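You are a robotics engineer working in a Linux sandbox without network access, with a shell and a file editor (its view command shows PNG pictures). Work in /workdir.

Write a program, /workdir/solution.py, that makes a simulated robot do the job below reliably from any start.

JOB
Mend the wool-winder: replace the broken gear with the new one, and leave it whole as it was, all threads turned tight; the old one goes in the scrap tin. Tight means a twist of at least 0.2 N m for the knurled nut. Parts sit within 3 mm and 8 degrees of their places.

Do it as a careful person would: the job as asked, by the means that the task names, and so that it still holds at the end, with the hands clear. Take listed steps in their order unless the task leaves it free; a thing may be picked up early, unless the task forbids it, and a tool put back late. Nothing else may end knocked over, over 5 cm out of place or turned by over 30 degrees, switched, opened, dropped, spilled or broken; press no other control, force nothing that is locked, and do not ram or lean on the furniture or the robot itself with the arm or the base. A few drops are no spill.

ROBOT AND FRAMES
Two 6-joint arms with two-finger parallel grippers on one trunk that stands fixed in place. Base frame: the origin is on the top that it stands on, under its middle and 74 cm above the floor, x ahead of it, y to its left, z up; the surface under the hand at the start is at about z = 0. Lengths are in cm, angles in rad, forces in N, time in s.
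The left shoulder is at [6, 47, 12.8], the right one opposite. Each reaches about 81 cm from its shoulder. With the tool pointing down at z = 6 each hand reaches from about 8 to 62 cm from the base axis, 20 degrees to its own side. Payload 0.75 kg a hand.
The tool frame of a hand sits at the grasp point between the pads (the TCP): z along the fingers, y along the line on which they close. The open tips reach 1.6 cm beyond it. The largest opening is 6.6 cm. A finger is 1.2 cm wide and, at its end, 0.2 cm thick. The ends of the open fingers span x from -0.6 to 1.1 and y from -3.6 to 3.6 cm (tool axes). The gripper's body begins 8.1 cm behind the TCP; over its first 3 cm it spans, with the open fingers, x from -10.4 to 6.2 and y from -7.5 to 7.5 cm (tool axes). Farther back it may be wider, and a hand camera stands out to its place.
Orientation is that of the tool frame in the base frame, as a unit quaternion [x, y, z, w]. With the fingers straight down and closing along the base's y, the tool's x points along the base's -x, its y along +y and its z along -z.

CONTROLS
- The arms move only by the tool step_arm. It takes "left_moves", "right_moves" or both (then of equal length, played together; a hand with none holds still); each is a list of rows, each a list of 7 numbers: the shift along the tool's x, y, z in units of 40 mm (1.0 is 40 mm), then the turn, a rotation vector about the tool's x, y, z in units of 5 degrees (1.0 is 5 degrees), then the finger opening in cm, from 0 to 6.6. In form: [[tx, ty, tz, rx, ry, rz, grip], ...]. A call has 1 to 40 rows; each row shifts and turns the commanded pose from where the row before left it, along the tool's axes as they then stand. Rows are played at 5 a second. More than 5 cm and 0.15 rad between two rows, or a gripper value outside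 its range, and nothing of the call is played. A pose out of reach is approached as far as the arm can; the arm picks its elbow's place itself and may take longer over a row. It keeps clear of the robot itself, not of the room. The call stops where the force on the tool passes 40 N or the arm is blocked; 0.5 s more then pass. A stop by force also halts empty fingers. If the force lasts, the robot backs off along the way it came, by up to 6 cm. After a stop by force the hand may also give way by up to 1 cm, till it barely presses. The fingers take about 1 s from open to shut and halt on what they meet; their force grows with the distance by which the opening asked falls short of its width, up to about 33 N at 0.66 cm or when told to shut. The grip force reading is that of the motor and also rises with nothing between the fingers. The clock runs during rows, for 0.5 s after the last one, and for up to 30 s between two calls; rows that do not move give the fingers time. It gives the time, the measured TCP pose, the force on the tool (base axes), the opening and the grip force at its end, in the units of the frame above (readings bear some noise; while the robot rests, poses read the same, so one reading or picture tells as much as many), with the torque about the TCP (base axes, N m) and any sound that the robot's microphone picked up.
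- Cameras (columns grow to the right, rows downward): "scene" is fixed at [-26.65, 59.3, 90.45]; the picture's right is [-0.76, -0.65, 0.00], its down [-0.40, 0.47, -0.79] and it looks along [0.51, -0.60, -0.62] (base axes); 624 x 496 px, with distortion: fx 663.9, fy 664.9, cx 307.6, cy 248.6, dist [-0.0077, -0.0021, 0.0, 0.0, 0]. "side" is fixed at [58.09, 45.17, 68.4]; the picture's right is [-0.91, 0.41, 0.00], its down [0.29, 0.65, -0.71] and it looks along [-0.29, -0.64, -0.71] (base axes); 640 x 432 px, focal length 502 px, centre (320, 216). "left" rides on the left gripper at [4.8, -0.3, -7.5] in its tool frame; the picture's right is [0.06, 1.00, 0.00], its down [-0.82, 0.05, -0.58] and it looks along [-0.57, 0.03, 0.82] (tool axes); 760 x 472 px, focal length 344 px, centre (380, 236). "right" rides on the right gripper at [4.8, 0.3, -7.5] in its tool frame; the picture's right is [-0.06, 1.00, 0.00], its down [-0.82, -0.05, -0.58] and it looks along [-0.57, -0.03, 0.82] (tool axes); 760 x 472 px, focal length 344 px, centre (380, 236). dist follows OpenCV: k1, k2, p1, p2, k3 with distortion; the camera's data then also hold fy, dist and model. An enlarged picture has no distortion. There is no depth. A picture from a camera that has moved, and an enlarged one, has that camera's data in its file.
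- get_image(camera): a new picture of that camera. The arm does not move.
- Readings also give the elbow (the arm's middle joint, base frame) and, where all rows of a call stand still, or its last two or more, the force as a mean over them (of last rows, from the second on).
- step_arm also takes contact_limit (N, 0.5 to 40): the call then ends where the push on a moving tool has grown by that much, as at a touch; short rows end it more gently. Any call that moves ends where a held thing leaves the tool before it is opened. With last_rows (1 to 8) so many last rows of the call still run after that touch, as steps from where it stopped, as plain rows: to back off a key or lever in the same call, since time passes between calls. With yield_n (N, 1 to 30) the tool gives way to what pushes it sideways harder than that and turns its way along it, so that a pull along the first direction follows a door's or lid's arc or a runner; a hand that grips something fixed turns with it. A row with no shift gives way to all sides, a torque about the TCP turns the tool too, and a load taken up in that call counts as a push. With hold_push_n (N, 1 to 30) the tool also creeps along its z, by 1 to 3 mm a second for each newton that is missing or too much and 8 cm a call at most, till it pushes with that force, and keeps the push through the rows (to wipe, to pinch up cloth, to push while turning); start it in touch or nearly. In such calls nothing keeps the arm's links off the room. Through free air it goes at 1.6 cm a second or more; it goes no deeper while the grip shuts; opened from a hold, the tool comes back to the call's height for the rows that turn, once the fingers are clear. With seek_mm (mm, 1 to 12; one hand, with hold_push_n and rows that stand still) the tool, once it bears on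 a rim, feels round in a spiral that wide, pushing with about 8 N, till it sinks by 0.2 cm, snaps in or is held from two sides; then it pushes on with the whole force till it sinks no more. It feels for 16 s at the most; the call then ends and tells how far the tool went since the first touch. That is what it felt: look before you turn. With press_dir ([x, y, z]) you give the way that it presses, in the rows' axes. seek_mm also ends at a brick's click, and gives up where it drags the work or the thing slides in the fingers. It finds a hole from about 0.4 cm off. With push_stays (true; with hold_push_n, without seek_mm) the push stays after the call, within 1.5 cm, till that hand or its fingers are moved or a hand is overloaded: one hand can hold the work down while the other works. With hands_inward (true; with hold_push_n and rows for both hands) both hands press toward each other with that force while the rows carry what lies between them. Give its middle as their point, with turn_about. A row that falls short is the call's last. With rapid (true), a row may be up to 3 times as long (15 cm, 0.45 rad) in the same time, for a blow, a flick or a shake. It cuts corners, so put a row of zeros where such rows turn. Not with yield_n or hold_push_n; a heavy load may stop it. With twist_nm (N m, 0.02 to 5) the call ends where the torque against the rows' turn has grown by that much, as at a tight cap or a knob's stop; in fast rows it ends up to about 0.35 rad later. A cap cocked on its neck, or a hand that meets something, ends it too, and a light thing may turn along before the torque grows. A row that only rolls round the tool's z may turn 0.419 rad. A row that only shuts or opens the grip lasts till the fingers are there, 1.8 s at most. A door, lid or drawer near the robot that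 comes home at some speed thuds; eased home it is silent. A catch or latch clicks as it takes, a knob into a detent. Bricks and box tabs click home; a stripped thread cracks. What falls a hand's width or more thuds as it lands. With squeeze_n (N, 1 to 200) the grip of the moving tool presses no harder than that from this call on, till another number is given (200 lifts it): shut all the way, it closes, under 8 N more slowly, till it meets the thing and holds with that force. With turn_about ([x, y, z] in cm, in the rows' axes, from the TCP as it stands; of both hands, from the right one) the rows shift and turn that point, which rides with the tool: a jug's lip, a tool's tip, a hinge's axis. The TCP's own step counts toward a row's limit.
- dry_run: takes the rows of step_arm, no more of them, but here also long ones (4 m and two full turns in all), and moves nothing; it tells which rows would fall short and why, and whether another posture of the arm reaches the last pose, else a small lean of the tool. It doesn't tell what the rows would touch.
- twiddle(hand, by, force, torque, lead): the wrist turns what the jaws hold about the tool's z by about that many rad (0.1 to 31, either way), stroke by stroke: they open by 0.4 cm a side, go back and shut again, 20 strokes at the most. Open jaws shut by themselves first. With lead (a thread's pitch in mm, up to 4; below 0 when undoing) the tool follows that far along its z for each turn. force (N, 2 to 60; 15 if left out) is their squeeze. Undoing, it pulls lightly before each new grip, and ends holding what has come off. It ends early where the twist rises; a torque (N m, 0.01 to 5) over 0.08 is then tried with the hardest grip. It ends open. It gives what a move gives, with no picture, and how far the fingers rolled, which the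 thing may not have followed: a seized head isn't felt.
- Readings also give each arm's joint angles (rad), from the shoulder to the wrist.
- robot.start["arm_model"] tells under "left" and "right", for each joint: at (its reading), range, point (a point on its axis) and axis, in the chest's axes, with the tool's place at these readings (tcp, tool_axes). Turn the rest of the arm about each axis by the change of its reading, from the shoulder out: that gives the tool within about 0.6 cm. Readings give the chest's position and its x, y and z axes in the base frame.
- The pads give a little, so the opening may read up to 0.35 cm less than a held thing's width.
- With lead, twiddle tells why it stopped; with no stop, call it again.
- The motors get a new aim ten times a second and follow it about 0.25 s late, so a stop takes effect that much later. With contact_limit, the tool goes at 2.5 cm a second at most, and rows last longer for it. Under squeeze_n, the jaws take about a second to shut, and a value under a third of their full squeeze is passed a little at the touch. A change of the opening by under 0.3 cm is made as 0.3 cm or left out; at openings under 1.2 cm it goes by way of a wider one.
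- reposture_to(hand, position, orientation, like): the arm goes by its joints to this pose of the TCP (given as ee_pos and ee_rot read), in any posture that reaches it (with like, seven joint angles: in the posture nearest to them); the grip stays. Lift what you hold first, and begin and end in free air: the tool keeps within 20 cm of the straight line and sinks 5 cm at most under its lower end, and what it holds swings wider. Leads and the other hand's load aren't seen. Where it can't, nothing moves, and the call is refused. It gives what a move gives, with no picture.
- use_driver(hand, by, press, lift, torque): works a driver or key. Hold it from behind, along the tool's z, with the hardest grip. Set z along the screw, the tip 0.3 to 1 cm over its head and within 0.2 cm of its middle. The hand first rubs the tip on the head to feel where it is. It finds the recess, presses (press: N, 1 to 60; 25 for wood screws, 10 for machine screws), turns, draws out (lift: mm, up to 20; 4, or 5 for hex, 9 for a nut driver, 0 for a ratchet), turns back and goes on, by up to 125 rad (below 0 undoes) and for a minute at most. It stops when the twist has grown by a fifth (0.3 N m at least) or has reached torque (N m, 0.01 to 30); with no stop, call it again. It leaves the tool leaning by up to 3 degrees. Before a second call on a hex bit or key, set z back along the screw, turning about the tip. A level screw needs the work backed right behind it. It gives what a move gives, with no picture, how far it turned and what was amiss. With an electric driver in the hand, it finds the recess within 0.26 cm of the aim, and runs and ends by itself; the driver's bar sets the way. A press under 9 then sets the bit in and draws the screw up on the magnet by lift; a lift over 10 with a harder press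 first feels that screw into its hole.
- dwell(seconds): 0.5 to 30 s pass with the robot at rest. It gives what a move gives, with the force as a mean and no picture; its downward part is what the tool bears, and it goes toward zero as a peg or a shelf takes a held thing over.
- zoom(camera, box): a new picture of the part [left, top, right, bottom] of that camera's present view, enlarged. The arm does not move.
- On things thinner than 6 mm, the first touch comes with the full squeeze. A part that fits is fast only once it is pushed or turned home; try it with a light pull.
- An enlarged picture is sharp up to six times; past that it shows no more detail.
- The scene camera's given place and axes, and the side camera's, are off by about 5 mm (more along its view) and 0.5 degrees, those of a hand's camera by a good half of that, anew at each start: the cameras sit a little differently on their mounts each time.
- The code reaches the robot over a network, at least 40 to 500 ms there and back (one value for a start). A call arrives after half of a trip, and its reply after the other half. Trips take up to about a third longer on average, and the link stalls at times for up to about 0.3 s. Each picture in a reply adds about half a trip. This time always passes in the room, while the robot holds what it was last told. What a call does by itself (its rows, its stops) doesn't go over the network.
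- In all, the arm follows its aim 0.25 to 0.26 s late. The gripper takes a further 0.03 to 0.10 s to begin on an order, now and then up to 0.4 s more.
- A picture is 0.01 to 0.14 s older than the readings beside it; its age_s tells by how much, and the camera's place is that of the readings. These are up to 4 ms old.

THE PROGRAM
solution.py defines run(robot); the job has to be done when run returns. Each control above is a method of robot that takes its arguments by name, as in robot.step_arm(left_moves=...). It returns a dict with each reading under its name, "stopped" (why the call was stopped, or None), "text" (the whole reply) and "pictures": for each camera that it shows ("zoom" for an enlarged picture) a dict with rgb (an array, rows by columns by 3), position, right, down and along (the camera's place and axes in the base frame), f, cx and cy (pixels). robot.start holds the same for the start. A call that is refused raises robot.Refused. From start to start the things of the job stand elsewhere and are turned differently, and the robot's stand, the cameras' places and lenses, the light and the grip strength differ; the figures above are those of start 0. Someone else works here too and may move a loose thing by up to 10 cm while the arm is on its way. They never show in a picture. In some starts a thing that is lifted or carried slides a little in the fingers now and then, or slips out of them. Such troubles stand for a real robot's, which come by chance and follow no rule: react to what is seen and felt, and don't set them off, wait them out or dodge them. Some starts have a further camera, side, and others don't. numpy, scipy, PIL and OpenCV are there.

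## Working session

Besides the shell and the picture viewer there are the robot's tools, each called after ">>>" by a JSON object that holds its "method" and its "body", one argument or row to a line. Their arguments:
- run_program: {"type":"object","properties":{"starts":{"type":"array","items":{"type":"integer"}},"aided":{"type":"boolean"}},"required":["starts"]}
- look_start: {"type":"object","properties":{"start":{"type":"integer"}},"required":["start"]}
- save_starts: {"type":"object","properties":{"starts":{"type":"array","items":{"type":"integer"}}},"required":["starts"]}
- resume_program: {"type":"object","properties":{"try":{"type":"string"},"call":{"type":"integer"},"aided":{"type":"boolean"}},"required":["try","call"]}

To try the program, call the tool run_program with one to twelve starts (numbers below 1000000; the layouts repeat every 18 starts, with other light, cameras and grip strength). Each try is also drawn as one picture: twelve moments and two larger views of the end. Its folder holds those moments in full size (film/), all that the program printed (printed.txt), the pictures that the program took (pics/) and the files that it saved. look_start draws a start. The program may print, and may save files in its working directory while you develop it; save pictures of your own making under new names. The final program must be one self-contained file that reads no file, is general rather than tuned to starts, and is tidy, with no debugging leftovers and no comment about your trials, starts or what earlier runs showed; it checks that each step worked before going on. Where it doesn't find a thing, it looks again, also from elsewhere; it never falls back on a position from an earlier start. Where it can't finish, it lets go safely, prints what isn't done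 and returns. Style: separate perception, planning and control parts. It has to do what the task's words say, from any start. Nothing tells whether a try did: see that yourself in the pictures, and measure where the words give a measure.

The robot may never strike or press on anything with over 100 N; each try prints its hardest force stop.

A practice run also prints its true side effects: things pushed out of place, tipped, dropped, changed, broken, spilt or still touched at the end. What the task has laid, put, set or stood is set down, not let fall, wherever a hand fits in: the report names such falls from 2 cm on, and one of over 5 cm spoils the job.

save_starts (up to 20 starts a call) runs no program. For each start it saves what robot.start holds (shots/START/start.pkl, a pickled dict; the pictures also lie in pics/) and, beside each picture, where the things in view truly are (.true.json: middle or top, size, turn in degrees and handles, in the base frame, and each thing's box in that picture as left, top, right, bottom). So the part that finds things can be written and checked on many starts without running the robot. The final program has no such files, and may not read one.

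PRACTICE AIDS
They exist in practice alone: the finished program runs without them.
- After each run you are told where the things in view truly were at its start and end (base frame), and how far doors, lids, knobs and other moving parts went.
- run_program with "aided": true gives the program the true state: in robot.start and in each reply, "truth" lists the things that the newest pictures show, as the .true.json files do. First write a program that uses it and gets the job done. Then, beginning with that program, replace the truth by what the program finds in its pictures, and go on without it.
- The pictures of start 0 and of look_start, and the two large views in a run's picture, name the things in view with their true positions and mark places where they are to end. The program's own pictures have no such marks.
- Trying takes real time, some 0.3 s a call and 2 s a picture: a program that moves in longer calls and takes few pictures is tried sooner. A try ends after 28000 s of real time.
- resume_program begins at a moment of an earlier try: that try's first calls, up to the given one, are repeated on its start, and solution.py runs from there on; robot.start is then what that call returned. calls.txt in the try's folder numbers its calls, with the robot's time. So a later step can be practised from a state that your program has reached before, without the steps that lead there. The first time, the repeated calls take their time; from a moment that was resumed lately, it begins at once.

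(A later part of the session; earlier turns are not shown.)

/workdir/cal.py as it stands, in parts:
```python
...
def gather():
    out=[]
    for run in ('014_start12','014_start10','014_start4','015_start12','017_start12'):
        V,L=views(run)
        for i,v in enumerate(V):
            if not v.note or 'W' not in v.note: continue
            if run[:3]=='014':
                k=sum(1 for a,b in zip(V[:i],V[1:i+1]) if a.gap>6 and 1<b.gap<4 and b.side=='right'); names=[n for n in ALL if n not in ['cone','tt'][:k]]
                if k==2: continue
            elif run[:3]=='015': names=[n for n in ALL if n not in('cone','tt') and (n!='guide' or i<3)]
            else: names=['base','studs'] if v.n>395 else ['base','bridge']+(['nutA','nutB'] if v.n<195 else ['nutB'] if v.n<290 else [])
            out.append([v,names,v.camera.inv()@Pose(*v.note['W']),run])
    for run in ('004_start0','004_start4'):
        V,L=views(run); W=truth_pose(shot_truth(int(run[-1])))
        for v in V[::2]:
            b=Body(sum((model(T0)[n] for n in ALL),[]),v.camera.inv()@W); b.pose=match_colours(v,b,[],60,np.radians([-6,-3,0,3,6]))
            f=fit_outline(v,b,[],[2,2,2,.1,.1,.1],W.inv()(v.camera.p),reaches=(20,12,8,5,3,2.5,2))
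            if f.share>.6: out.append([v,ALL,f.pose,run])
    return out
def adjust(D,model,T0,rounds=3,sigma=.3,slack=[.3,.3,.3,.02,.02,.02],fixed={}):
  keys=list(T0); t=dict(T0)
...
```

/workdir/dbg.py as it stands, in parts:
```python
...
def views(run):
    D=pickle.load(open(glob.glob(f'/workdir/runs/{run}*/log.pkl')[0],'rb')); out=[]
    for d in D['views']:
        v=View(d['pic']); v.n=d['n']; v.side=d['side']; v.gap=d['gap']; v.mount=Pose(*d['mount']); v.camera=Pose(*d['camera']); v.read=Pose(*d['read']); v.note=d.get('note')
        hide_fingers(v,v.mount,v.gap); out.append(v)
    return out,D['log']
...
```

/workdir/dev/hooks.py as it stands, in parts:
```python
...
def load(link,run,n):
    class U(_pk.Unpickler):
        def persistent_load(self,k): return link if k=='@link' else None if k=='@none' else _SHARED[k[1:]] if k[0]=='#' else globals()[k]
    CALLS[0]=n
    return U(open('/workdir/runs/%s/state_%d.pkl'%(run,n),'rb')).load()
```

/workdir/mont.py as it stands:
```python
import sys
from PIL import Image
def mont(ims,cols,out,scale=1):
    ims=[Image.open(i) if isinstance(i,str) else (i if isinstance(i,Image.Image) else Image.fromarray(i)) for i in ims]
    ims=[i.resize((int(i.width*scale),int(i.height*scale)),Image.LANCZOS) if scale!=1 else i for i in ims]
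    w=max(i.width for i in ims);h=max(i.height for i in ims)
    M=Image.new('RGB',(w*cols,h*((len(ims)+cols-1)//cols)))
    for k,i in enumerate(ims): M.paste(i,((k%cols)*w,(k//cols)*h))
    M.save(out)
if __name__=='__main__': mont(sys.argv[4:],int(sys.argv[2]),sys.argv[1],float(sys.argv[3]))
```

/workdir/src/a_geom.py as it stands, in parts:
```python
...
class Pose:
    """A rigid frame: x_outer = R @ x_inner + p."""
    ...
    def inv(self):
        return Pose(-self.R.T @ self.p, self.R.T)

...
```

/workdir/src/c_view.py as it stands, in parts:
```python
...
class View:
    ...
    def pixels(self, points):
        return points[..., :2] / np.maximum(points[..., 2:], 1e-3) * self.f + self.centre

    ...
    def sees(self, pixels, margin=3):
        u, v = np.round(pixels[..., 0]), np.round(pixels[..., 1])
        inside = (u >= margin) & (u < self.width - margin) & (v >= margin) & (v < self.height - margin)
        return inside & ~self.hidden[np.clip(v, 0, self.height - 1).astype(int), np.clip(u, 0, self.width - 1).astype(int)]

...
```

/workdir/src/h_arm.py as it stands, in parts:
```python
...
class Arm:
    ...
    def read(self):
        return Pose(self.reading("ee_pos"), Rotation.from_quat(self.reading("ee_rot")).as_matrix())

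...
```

```bash
cd /workdir && cat dev/e2.py; ls runs/017_start12 runs/017_start12/pics | head -80; cat shots/12/pics/000_scene.true.json 2>/dev/null | head -c 5000; ls shots/12 shots/12/pics
```

```text
def fix(a,W,solids,first=False,others=[]):
    v=a.look(); b=Body(solids,v.camera.inv()@W)
    if first: b.pose=match_colours(v,b,[],60,np.radians([-6,-3,0,3,6]))
    f=fit_outline(v,b,[Body(o.solids,v.camera.inv()@o.pose) for o in others],[2,2,2,.1,.1,.1] if first else [.3,.3,.3,.01,.01,.01],W.inv()(a.pose.p),reaches=(20,12,8,5,3,2.5,2) if first else (12,7,4,2.5,2))
    a.correct(v,W@f.pose.inv()); print('   fix %.2f'%f.share,f.count,a.error[:3],np.degrees(a.error[3:])) if VERBOSE[0] or f.share<.6 or first else 0
    v.note=dict(W=(W.p,W.R),truth=truth(a.link),share=f.share)
def goto(a,P,within=FINE):
    n=CALLS[0]; ok=a.settle(P,within)
    if VERBOSE[0] or not ok: print('   settle',ok,CALLS[0]-n,difference(P,a.pose)[:3])
def grasp_pose(point,yaw,lean=(0,0,0),off=.3):
    return tool_at(point,yaw,lean)@Pose([-off,0,0])
def reach(a,W,solids,P,rise):
    a.travel(P.shifted([0,0,rise+3]),step=4); a.travel(P.shifted([0,0,rise+1])); fix(a,W,solids); goto(a,P.shifted([0,0,rise]),ROUGH); fix(a,W,solids); goto(a,P); fix(a,W,solids); goto(a,P)
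def over(a,xy,z,R=None):
    P=a.pose; z=max(z,0); a.travel(Pose([*P.p[:2],z],P.R),Pose([*xy[:2],z],P.R if R is None else R),step=4)
def park(a,xy,z,high,R=None):
    over(a,xy,high,R); R=a.pose.R if R is None else R; a.travel(Pose([*xy[:2],z+1.2],R)); a.nudge(Pose([*xy[:2],z+.4],R)); a.look()
    a.nudge(Pose([*xy[:2],z-.1],R),learn=False); st(a,'parked'); a.set_grip(min(OPEN,a.gap+1.2)); a.look(); a.nudge(Pose([*xy[:2],z+3],R)); a.grip=OPEN; a.travel(Pose([*xy[:2],high],R)); a.look()
def tip_pose(tip,yaw,heading,tilt):
    T=tool_at([0,0,0],yaw,np.radians(tilt)*np.cross(-UP,rot_z(heading)[:,0]))
    return T.shifted(tip-T([0.39,0,1.6]))
def hold(b,W,S,T,depth=1.2):
    up=lambda h: T.shifted([0,0,h])
    b.grip=0; over(b,T.p,18,T.R); b.travel(up(3)); fix(b,W,S); goto(b,up(1),ROUGH); fix(b,W,S); goto(b,up(.3))
    b.nudge(up(-.1),learn=False); st(b,'touch'); b.send([b.command.shifted([0,0,-depth])],step=.3,rest=2); st(b,'hold')
HOLDER=[Round('wood',.9,3.3,1.3),Spot('hole',3.3,.4)]
def find(a,solids,pose,slack=(1,1,.02,.002,.002,.002),reaches=(20,12,7,4,2.5,2)):
    v=a.look(); f=fit_outline(v,Body(solids,v.camera.inv()@pose),[],slack,(0,0,0),reaches,spacing=.12); P=v.camera@f.pose
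    print('   found',P.p,'%.2f'%f.share,f.count); return P
def slow_pull(a,b,d=.15):
    P=a.pose; a.nudge(P.shifted([0,0,.25]),learn=False); c=a.command; out=[]
    for k in range(1,22):
        r=a.send([c.shifted([0,0,d*k])],rest=2); out.append('%s z%.2f F%s h%.0f'%('POP' if 'pop' in r['text'] else '',a.pose.p[2]-P.p[2],a.force.round(),b.force[2]))
        if a.pose.p[2]>P.p[2]+1.2 or 'pop' in r['text']: break
    print('   pull',' |'.join(out))
def zoomat(a,p,half=60):
    v=a.look(); c=v.pixels(v.camera.inv()(p)); box=[int(np.clip(c[0]-half*1.6,0,760-half*3.2)),int(np.clip(c[1]-half,0,472-2*half))]; box+=[int(box[0]+half*3.2),box[1]+2*half]
    r=a.link.call('zoom',camera=a.side,box=box)
def sidezoom(link,p,half=45,cam='scene'):
    v=View(link.call('get_image',camera=cam)['pictures'][cam])
    c=np.clip(v.pixels(v.given.inv()(p)),(half*1.3,half),(v.width-half*1.3,v.height-half)); box=[int(c[0]-half*1.3),int(c[1]-half),int(c[0]+half*1.3),int(c[1]+half)]
    link.call('zoom',camera=cam,box=box)
def rest(a):
    s=1 if a.side=='left' else -1
    over(a,(30,36*s),20,tool_at([0,0,0],-1.2*s).R)
def setup(robot):
    link=Link(robot); L,R=Arm(link,'left'),Arm(link,'right'); W=truth_pose(truth(link)); S=BASE+BRIDGE+GEARS+NUTS+CONE+TURNTABLE+CRANK+GUIDE
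    for a in (L,R): a.calibrate_mount(); rest(a)
    for a,u in ((L,-9),(R,6)):
        T=tool_at(W([u,0,20]),W.yaw+np.pi/2); T=T if a.chain.reaches(T) else tool_at(W([u,0,20]),W.yaw+np.pi/2,.4*np.cross(-UP,rot_z(a.chain.bearing(T.p))[:,0]))
        a.travel(T,step=4); fix(a,W,S,True); rest(a)
    return link,L,R,W
SPIG=on_axis(SMALL_X,[Round("cream",7.7,10.7,1.05,edges=False)])
def hand(T,gap): return Body(finger_blocks(gap)+HAND_BLOCKS,T)
def plan_hold(a,b,W,P,gap,solids,spots):
    best=None; A=hand(P,gap); things=Body(solids,W); sign=1 if b.side=='left' else -1
    for spot in spots:
      for head in np.radians([-40,-20,0,20,40]):
        for tilt in (20,30,40):
          for dy in np.radians(np.arange(0,360,45)):
            h=W.yaw+(0 if sign>0 else np.pi)+head; T=tip_pose(W(spot),h+dy,h,tilt)
            if not b.chain.reaches(T) or not b.chain.reaches(T.shifted([0,0,6])): continue
            k=hand(T,0).skin(); c=A.distance(k).min(); k=k[k[:,2]>spot[2]+1.5] if 1 else k; c2=things.distance(k).min()
            score=min(c,2.5)+min(c2,1.2)*2-tilt/40
            if best is None or score>best[0]: best=(score,T,c,c2,spot,np.degrees(head),tilt,np.degrees(dy))
    print('   hold plan',best[2:]); return best[1]
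HUBS=[Round(None,3.9,7.8,.8,at=(x,0)) for x in (LARGE_X,SMALL_X)]
def spin(a,angle,rise=0,per=.41,**o):
    n=int(np.ceil(abs(angle)/per)); rows=[[0,0,0,0,0,float(-np.degrees(angle/n)/5),float(a.grip)]]*n
    if rise: rows.insert(n//2,[0,0,-rise/4,0,0,0,float(a.grip)])
    r=a.play(rows,**o)
    a.command=a.read() if r['stopped'] else a.command@Pose([0,0,-rise],rot_z(-angle)); return r
def roll(a): return a.chain.posture(a.command)[2]
def tr(link,name,near=None):
    T=truth(link,name); t=T[0] if near is None else min(T,key=lambda t:np.linalg.norm(np.array(t['centre'])-near))
    return np.array(t['centre']),t['yaw'],t['tilt']
def lift_to(a,P,dz): a.nudge(P.shifted([0,0,dz]),learn=False)
def servo(a,link,name,goal,yaw=None,n=3):
    for k in range(n):
        a.look(); VIEWS[-1][2].note=dict(truth=truth(link),held=name); c,y,t=tr(link,name,a.pose.p); d=goal-c; dy=0 if yaw is None else wrap(yaw-np.radians(y))
        print('   servo',name,d,'%.0f'%np.degrees(dy),t)
        if np.hypot(*d[:2])<.09 and abs(d[2])<.25 and abs(dy)<.02: break
        P=tool_at(a.pose.p,yaw_and_lean(a.pose)[0]); goto(a,P.turned(dy*UP,c).shifted(d))
def down(a,link,name,dz,steps=2):
    P=a.pose
    for k in range(1,steps+1):
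        a.nudge(P.shifted([0,0,-dz*k/steps]),learn=False,step=.3); a.look(); VIEWS[-1][2].note=dict(truth=truth(link),held=name); print('   down',name,tr(link,name,a.pose.p),'z %.2f'%(a.pose.p[2]-P.p[2]),a.force)
def release(a,up=3):
    a.set_grip(min(OPEN,a.gap+1)); a.nudge(a.pose.shifted([0,0,up]),learn=False)
def pick_true(a,link,name,near,z,yaw,gap,off=.25,squeeze=200):
    link.call('get_image',camera='scene'); a.grip=gap; P=grasp_pose([*near[:2],z],yaw,off=off); over(a,P.p,13,P.R); a.travel(P.shifted([0,0,3.5])); a.look(); goto(a,P.shifted([0,0,1.8]),ROUGH); a.look(); goto(a,P); a.look()
    a.set_grip(0,squeeze_n=squeeze); st(a,'shut '+name); a.look(); lift_to(a,P,2.5); a.look(); print('   lifted',tr(link,name,a.pose.p)); return P
def unscrew(a,W,S,u,link):
    c=W([u,0,6.85]); P=grasp_pose(c,a.chain.bearing(c)-2.7,off=0.0); a.grip=3.8; over(a,P.p,14,P.R); reach(a,W,S,P,1.8); z0=a.pose.p[2]
    for k in range(9):
        a.set_grip(0,squeeze_n=200); a.nudge(a.pose.shifted([0,0,.03]),learn=False,within=(.07,.02,.01)) if k==0 else 0
        spin(a,2.8-roll(a),.15); a.look(); z=a.pose.p[2]-z0; print('   stroke',k,'dz %.2f'%z,a.command.p-a.read().p,a.force,a.reading('ft_torque'),a.gap,tr(link,'knurled nut',c),tr(link,'winder base'))
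        if k>=1:
            C=a.command; a.send([C.shifted([0,0,.45])],rest=1); up=a.pose.p[2]-z0-z; print('      test %.2f'%up,a.force)
            if up>.28 and a.force[2]>-10: break
            a.send([C])
        a.grip=3.5; a.send([a.command],rest=0); spin(a,-5.6)
    a.nudge(a.pose.shifted([0,0,1.5]),learn=False); a.look(); st(a,'off'); print(tr(link,'knurled nut',c),tr(link,'winder base'))
    return a.pose.p[2]-(tr(link,'knurled nut',c)[0][2]-.65)
def run(robot):
  try:
    link=Link(robot); L,R,W=load(link,'015_start12',138); y=W.yaw; CALLS[0]=168
    for a in (L,R): a.command=a.read(); a.grip=OPEN
    spin(R,1.0); rest(R)
    S=BASE+BRIDGE+GEARS[:3]+HUBS+NUTS
    h=unscrew(L,W,S,NUT_X[0],link); park(L,(36,20),.9+h,11); show(link,'nut'); S=S[:-2]+S[-1:]
    L.travel(tool_at(W([IDLER_X,0,11]),y)); fix(L,W,S); rest(L); save((L,R,W))
    h=unscrew(R,W,S,NUT_X[1],link); park(R,(25,-26),.9+h,11); show(link,'nut'); S=S[:-1]; save((L,R,W))
    P=grasp_pose(W([-.3,0,5.75]),y); R.grip=5; over(R,P.p,13,P.R); reach(R,W,S,P,1.8); R.set_grip(0); st(R,'bridge'); R.look(); save((L,R,W))
    for dz in (.5,1.2,2,3.2,4.5):
        lift_to(R,P,dz); R.look(); VIEWS[-1][2].note=dict(truth=truth(link),held='bridge plate'); print('   up',dz,R.force,[tr(link,n) for n in ('bridge plate','large gear','small gear','winder base')])
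    park(R,(40,-5),5.75-3.3,11,tool_at([0,0,0],-np.pi/2).R); show(link,'bridge','gear'); save((L,R,W))
    for u,v,z,dy in ((-7,0,14,np.pi/2),(0,0,12,np.pi/2),(8,0,12,np.pi/2),(-1,0,10,0),(-1,0,10,np.pi*.9)):
        R.travel(tool_at(W([u,v-2,z]),y+dy),step=4); fix(R,W,BASE+HUBS+GEARS[:3])
    rest(R); sidezoom(link,W([-4,0,4]),60); sidezoom(link,W([6,0,4]),60); save((L,R,W))
  finally: dump()
runs/017_start12:
calls.txt
film
film.png
log.pkl
pics
printed.txt
solution.py
state_265.pkl
state_357.pkl
state_374.pkl
state_395.pkl
state_410.pkl

runs/017_start12/pics:
200_scene.json
200_scene.png
208_left.json
208_left.png
212_left.json
212_left.png
219_left.json
219_left.png
225_left.json
225_left.png
231_left.json
231_left.png
239_left.json
239_left.png
246_left.json
246_left.png
254_left.json
254_left.png
262_left.json
262_left.png
269_left.json
269_left.png
277_left.json
277_left.png
285_left.json
285_left.png
291_left.json
291_left.png
295_left.json
295_left.png
298_left.json
298_left.png
302_left.json
302_left.png
303_scene.json
303_scene.png
305_left.json
305_left.png
310_right.json
310_right.png
319_right.json
319_right.png
324_right.json
324_right.png
328_right.json
328_right.png
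334_right.json
334_right.png
341_right.json
341_right.png
349_right.json
349_right.png
356_right.json
356_right.png
364_right.json
364_right.png
371_right.json
371_right.png
379_right.json
379_right.png
386_right.json
386_right.png
392_right.json
392_right.png
397_right.json
{"time_s": 0.0, "things": [{"name": "winder base", "centre": [29.9, -3.2, 3.5], "size": [29.0, 10.4, 5.2], "yaw": -84.0, "tilt": 0, "foot_top_z": [0.9, 6.1], "box": [192, 288, 388, 434]}, {"name": "large gear", "centre": [29.2, 3.9, 5.3], "size": [7.7, 7.7, 5.1], "yaw": -84.0, "tilt": 0, "foot_top_z": [2.7, 7.8], "box": [247, 351, 294, 394]}, {"name": "small gear", "centre": [30.2, -6.4, 5.3], "size": [4.1, 4.1, 5.1], "yaw": -84.0, "tilt": 0, "foot_top_z": [2.7, 7.8], "box": [306, 321, 328, 342]}, {"name": "new gear", "centre": [37.4, -24.5, 1.5], "size": [5.3, 5.3, 1.2], "yaw": 130.0, "tilt": 0, "foot_top_z": [0.9, 2.1], "box": [340, 262, 373, 284]}, {"name": "bridge plate", "centre": [29.9, -3.3, 4.6], "size": [27.2, 3.2, 0.8], "yaw": -84.0, "tilt": 0, "foot_top_z": [4.2, 5.0], "box": [217, 284, 365, 396]}, {"name": "yarn guide", "centre": [31.1, -15.4, 7.3], "size": [1.8, 1.8, 8.6], "yaw": -84.0, "tilt": 0, "foot_top_z": [3.0, 11.6], "box": [346, 248, 359, 293]}, {"name": "winding cone", "centre": [30.2, -6.4, 11.2], "size": [4.2, 4.2, 7.0], "yaw": -84.0, "tilt": 0, "foot_top_z": [7.7, 14.7], "box": [297, 251, 329, 312]}, {"name": "knurled nut", "centre": [28.8, 8.8, 5.6], "size": [2.6, 2.6, 1.3], "yaw": -84.0, "tilt": 0, "foot_top_z": [5.0, 6.3], "box": [223, 365, 246, 386]}, {"name": "knurled nut", "centre": [30.7, -11.3, 5.6], "size": [2.6, 2.6, 1.3], "yaw": -84.0, "tilt": 0, "foot_top_z": [5.0, 6.3], "box": [328, 291, 343, 309]}, {"name": "push-on crank", "centre": [29.0, 5.9, 8.5], "size": [6.6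, 2.6, 3.6], "yaw": -84.0, "tilt": 0, "foot_top_z": [6.7, 10.3], "box": [227, 329, 272, 370]}, {"name": "push-on turntable", "centre": [30.2, -6.4, 8.7], "size": [5.8, 5.8, 4.0], "yaw": -84.0, "tilt": 0, "foot_top_z": [6.7, 10.7], "box": [291, 295, 334, 322]}, {"name": "broken gear", "centre": [29.9, -2.1, 3.3], "size": [5.3, 5.2, 1.2], "yaw": -73.0, "tilt": 0, "foot_top_z": [2.7, 3.9], "box": [288, 337, 313, 361]}, {"name": "scrap tin", "top": [45.1, 18.8, 1.3], "size": [9.2, 9.2], "yaw": -88.0}, {"name": "scrap tin", "centre": [45.1, 18.8, 2.3], "size": [10.0, 10.0, 2.8], "yaw": -88.0, "tilt": 0, "foot_top_z": [0.9, 3.7], "box": [35, 336, 143, 419]}, {"name": "winder board", "centre": [45.3, -3.7, 1.7], "size": [72.0, 52.0, 3.3], "yaw": -88.0, "tilt": 0, "foot_top_z": [0.0, 3.3], "box": [-11, 189, 501, 502]}, {"name": "winder leaflet", "centre": [61.2, -3.2, 14.2], "size": [42.0, 19.3, 26.5], "yaw": -88.0, "tilt": 0, "foot_top_z": [0.9, 27.4], "box": [-11, 78, 291, 351]}]}shots/12:
pics
start.pkl

shots/12/pics:
000_left.json
000_left.png
000_left.true.json
000_right.json
000_right.png
000_right.true.json
000_scene.json
000_scene.png
000_scene.true.json
000_side.json
000_side.png
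000_side.true.json
```

```bash
cd /workdir && python3 - <<'E'
import re
s=open('cal.py').read()
a=s.index("    for run in ('004_start0'"); b=s.index("    return out\ndef adjust")
s=s[:a]+s[b:]
open('cal.py','w').write(s)
E
time python3 cal.py
```

```text
53
round 0 rms px 0.50 share 0.87 min 0.65 step 0.211
round 1 rms px 0.39 share 0.94 min 0.77 step 0.207
round 2 rms px 0.36 share 0.95 min 0.76 step 0.160
round 3 rms px 0.35 share 0.95 min 0.75 step 0.083
bz0=1.761(104) bz1=2.511(27) bb=0.459(48) bx=14.500(2) by=5.193(5) na=-11.990(12) nb=8.111(10) lx=-7.128(13) ix=-1.057(10) sx=3.199(10) gx=12.314(12) pr=0.788(9) gr=0.892(9) gh=0.432(13) sr=0.303(7) st=6.058(30) ir=0.380(300) it=4.900(300) hr=0.893(6) hz=6.591(37) hb=0.195(42) nr=0.498(7) nt=7.858(41) nbv=0.415(64) b0=-13.482(16) b1=13.694(12) bw=1.603(3) bz=4.212(34) bh=0.471(3) bgh=0.452(10) nutr=1.297(3) nutz=6.279(11) nuth=0.317(4) c0=2.105(4) c1=1.559(4) ct=14.669(15) ch=1.158(3) tr=2.905(5) t0=6.688(46) t1=7.717(17) kr=1.279(7) k1=8.340(43) kb=-0.076(40) aw=0.740(8) a1=7.505(63) ae=-12.284(30) kx=-11.507(18) wr=0.916(12) w0=0.605(27) wb=0.427(52) ur=0.854(5) u0=10.011(39) u1=11.595(27) ub=0.205(46) fr=0.868(7) f0=8.969(16) f1=9.304(31) cr=0.776(7) cz=5.332(31) rr=0.388(6)
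real	0m30.318s
user	0m43.333s
sys	0m0.812s
```

View /workdir/v/a.png

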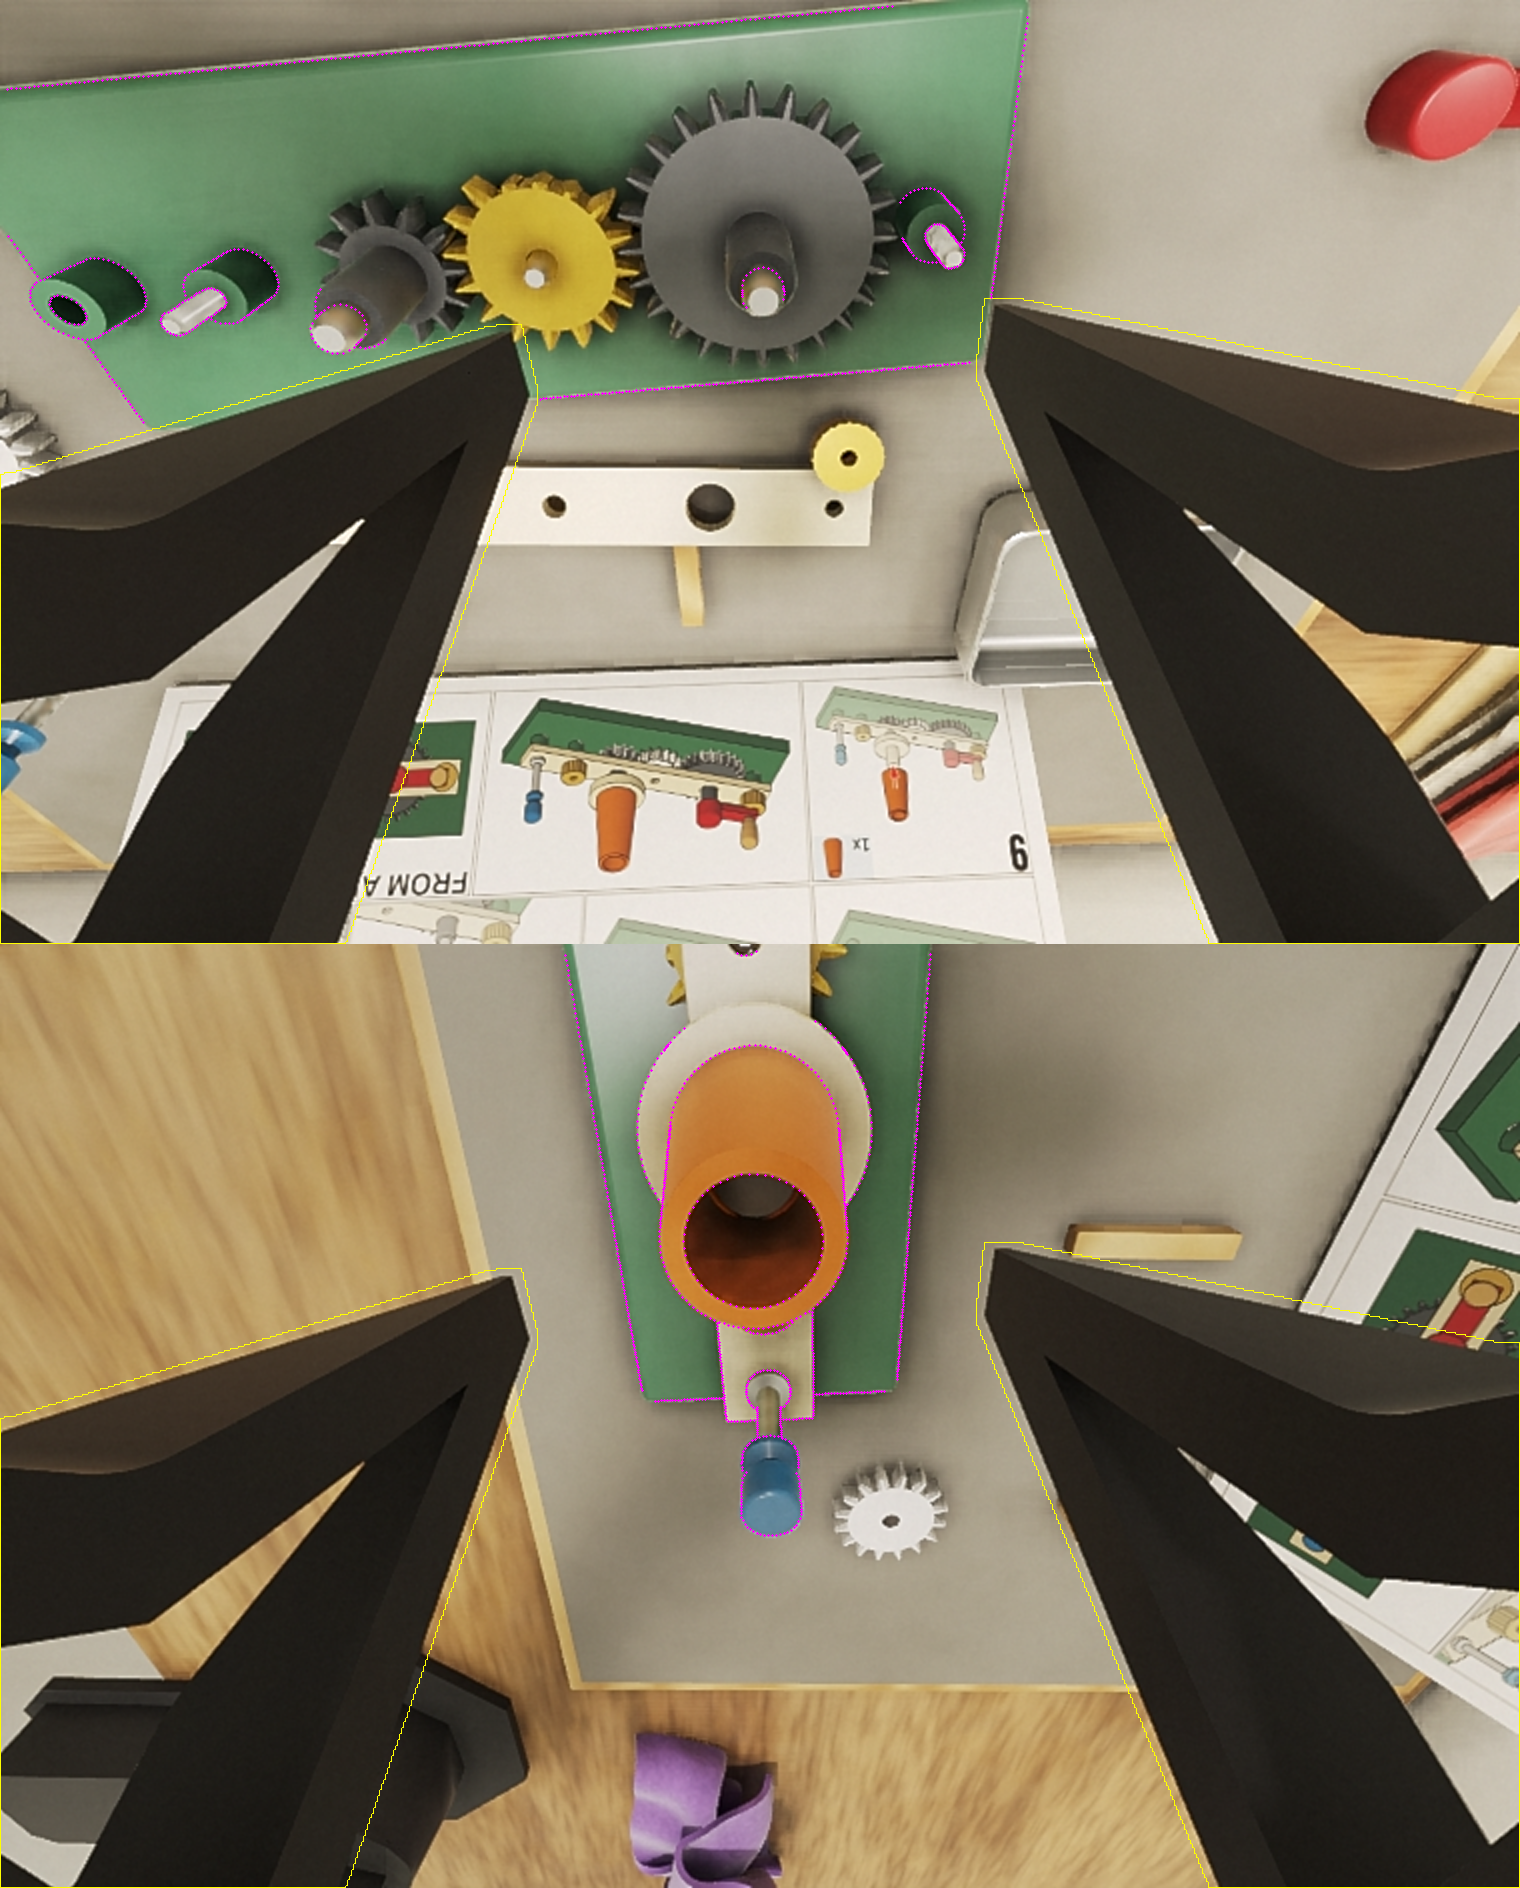

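```bash
cd /workdir
python3 - <<'E'
from mont import mont
import json
mont([f'shots/{s}/pics/000_scene.png' for s in (1,2,3,5,7,9,13,15,16)],3,'v/a.png',.8)
for s in range(18):
    j=json.load(open(f'shots/{s}/pics/000_scene.json')); print(s,{k:(v if not isinstance(v,list) else [round(x,2) if isinstance(x,float) else x for x in v]) for k,v in j.items() if k in('position','along','f','dist')})
E
```

```text
0 {'position': [-26.65, 59.3, 90.45], 'along': [0.51, -0.6, -0.62], 'f': 663.9, 'dist': [-0.01, -0.0, 0.0, 0.0, 0]}
1 {'position': [-29.97, 53.78, 72.5], 'along': [0.54, -0.65, -0.53], 'f': 663.9, 'dist': [-0.01, -0.0, 0.0, 0.0, 0]}
2 {'position': [-37.04, 60.26, 83.5], 'along': [0.58, -0.56, -0.59], 'f': 663.9, 'dist': [-0.01, -0.0, 0.0, 0.0, 0]}
3 {'position': [-18.21, 51.42, 69.31], 'along': [0.56, -0.51, -0.65], 'f': 644.0, 'dist': [-0.01, -0.0, 0.0, 0.0, 0]}
4 {'position': [-15.3, 42.52, 64.17], 'along': [0.55, -0.62, -0.56], 'f': 607.3, 'dist': [-0.01, -0.0, 0.0, 0.0, 0]}
5 {'position': [-48.94, 87.64, 107.35], 'along': [0.53, -0.62, -0.58], 'f': 663.9, 'dist': [-0.01, -0.0, 0.0, 0.0, 0]}
6 {'position': [-31.92, 56.02, 88.61], 'along': [0.53, -0.57, -0.63], 'f': 663.9, 'dist': [-0.01, -0.0, 0.0, 0.0, 0]}
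7 {'position': [-30.69, -65.08, 96.84], 'along': [0.58, 0.49, -0.65], 'f': 663.9, 'dist': [-0.01, -0.0, 0.0, 0.0, 0]}
8 {'position': [-7.52, 47.36, 67.22], 'along': [0.4, -0.66, -0.64], 'f': 663.9, 'dist': [-0.01, -0.0, 0.0, 0.0, 0]}
9 {'position': [-56.82, 98.17, 94.27], 'along': [0.56, -0.65, -0.51], 'f': 663.9, 'dist': [-0.01, -0.0, 0.0, 0.0, 0]}
10 {'position': [-56.57, 85.22, 109.71], 'along': [0.55, -0.58, -0.59], 'f': 663.9, 'dist': [-0.01, -0.0, 0.0, 0.0, 0]}
11 {'position': [-16.68, 58.37, 105.77], 'along': [0.39, -0.55, -0.74], 'f': 663.9, 'dist': [-0.01, -0.0, 0.0, 0.0, 0]}
12 {'position': [-19.35, 47.36, 56.39], 'along': [0.6, -0.63, -0.49], 'f': 663.9, 'dist': [-0.01, -0.0, 0.0, 0.0, 0]}
13 {'position': [45.29, 75.35, 99.7], 'along': [-0.14, -0.63, -0.76], 'f': 663.9, 'dist': [-0.01, -0.0, 0.0, 0.0, 0]}
14 {'position': [-39.07, 54.56, 79.5], 'along': [0.61, -0.56, -0.56], 'f': 663.9, 'dist': [-0.01, -0.0, 0.0, 0.0, 0]}
15 {'position': [-23.87, -44.47, 57.22], 'along': [0.63, 0.6, -0.5], 'f': 663.9, 'dist': [-0.01, -0.0, 0.0, 0.0, 0]}
16 {'position': [2.63, 36.03, 79.58], 'along': [0.4, -0.5, -0.77], 'f': 663.9, 'dist': [-0.01, -0.0, 0.0, 0.0, 0]}
17 {'position': [-20.21, 51.33, 106.41], 'along': [0.44, -0.49, -0.75], 'f': 663.9, 'dist': [-0.01, -0.0, 0.0, 0.0, 0]}
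```

View /workdir/v/a.png

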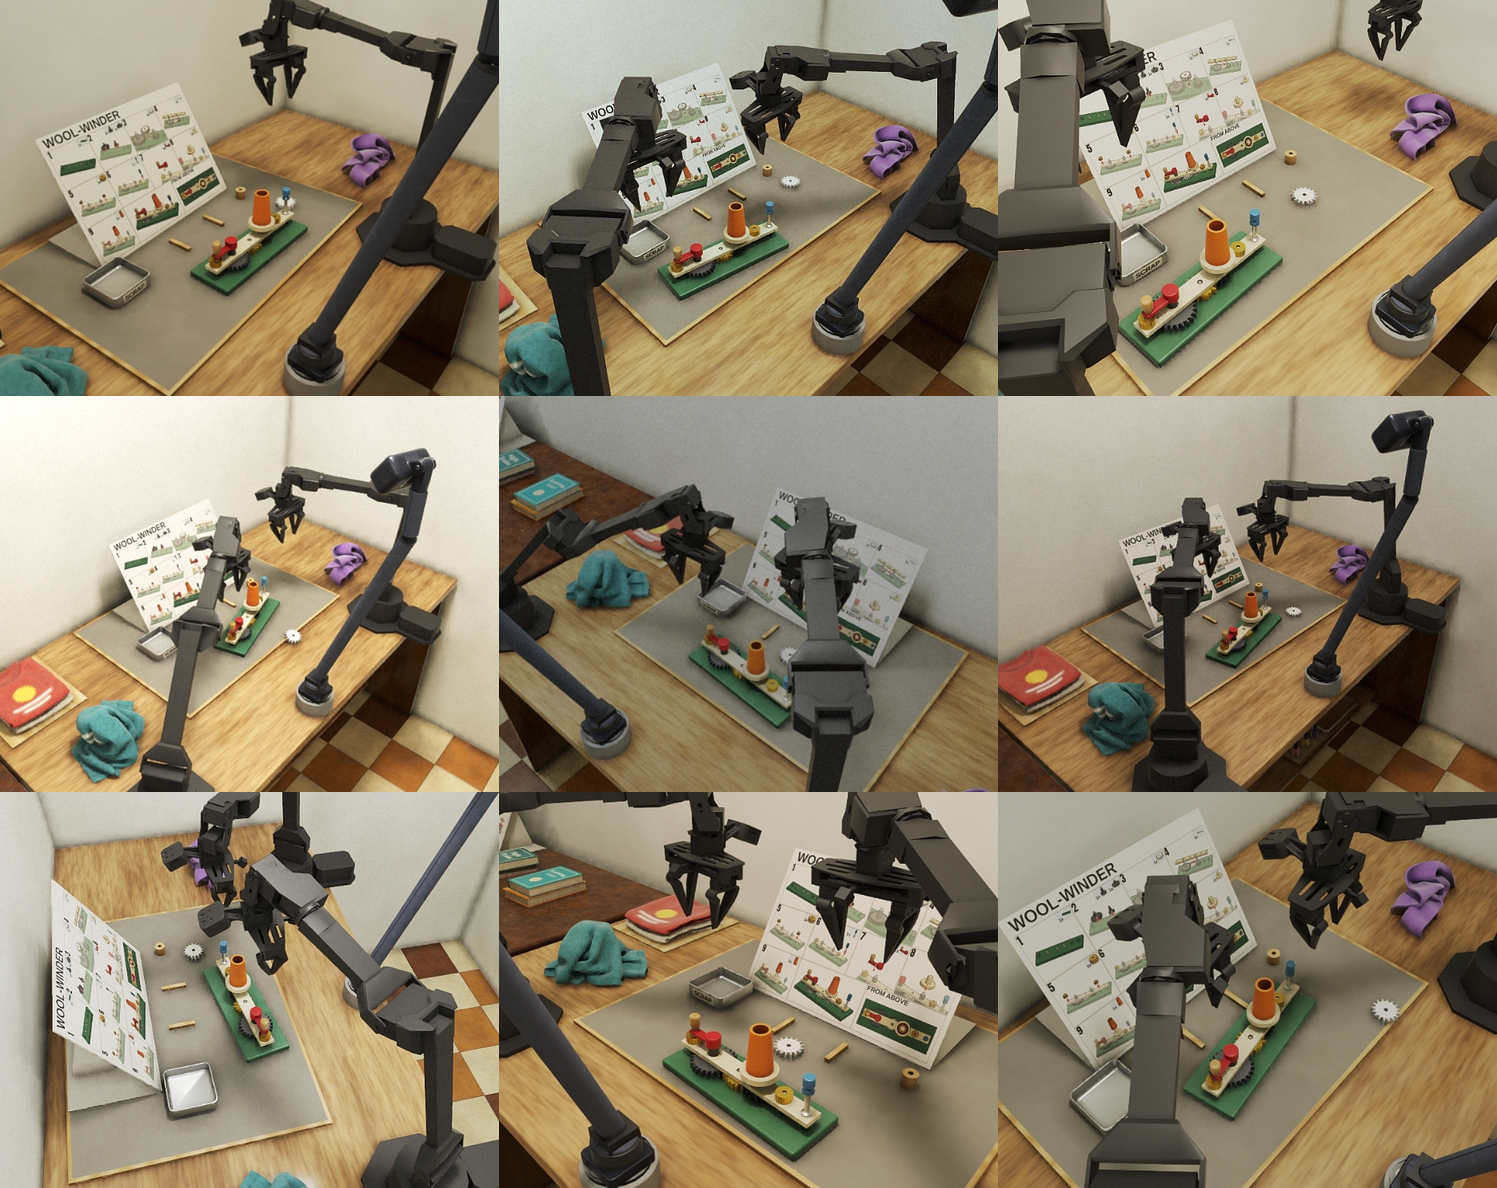

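```bash
cd /workdir && python3 - <<'E'
exec(open('dbg.py').read())
V,L=views('017_start12')
ims=[]
def crop(v,p,half,s):
    c=v.pixels(v.camera.inv()(np.array(p,float))); M=np.array([[s,0,250-c[0]*s],[0,s,250-c[1]*s]])
    return cv2.warpAffine(v.rgb.astype('uint8'),M,(500,500),flags=cv2.INTER_CUBIC)
for v in V:
    if v.n>395 and v.note:
        T={t['name']:t for t in v.note['truth']}
        print(v.n,[(n,T[n]['centre'],T[n]['yaw'],T[n]['tilt']) for n in T if 'gear' in n or 'base' in n])
        W=Pose(*v.note['W'])
        if len(ims)<5: ims.append(crop(v,W([-1.06,0,3.9]),0,3.2))
best=[]
for v in V:
    p=v.camera.inv()(np.array([37.4,-24.5,2.1])); c=v.pixels(p)
    if p[2]>0 and v.sees(c,40): best.append((np.linalg.norm(p),v.n,v))
best.sort(key=lambda b:b[0]); print([(round(b[0]),b[1]) for b in best])
ims.append(crop(best[0][2],[37.4,-24.5,2.1],0,4.5))
mont(ims,3,'v/a.png')
E
```

```text
397 [('winder base', [30.1, -3.2, 3.5], -84.0, 0), ('large gear', [29.3, 3.9, 5.3], -86.0, 0), ('small gear', [30.4, -6.4, 5.3], -85.0, 0), ('new gear', [37.5, -24.5, 1.5], 130.0, 0), ('broken gear', [30.0, -2.1, 3.3], -72.0, 0)]
399 [('winder base', [30.1, -3.2, 3.5], -84.0, 0), ('large gear', [29.3, 3.9, 5.3], -86.0, 0), ('small gear', [30.4, -6.4, 5.3], -85.0, 0), ('new gear', [37.5, -24.5, 1.5], 130.0, 0), ('broken gear', [30.0, -2.1, 3.3], -72.0, 0)]
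401 [('winder base', [30.1, -3.2, 3.5], -84.0, 0), ('large gear', [29.3, 3.9, 5.3], -86.0, 0), ('small gear', [30.4, -6.4, 5.3], -85.0, 0), ('new gear', [37.5, -24.5, 1.5], 130.0, 0), ('broken gear', [30.0, -2.1, 3.3], -72.0, 0)]
403 [('winder base', [30.1, -3.2, 3.5], -84.0, 0), ('large gear', [29.3, 3.9, 5.3], -86.0, 0), ('small gear', [30.4, -6.4, 5.3], -85.0, 0), ('new gear', [37.5, -24.5, 1.5], 130.0, 0), ('broken gear', [30.0, -2.1, 3.3], -72.0, 0)]
405 [('winder base', [30.1, -3.2, 3.5], -84.0, 0), ('large gear', [29.3, 3.9, 5.3], -86.0, 0), ('small gear', [30.4, -6.4, 5.3], -85.0, 0), ('new gear', [37.5, -24.5, 1.5], 130.0, 0), ('broken gear', [30.0, -2.1, 3.3], -72.0, 0)]
[(29, 394), (30, 380), (30, 367), (30, 382), (31, 384), (32, 361), (33, 403), (34, 264)]
```

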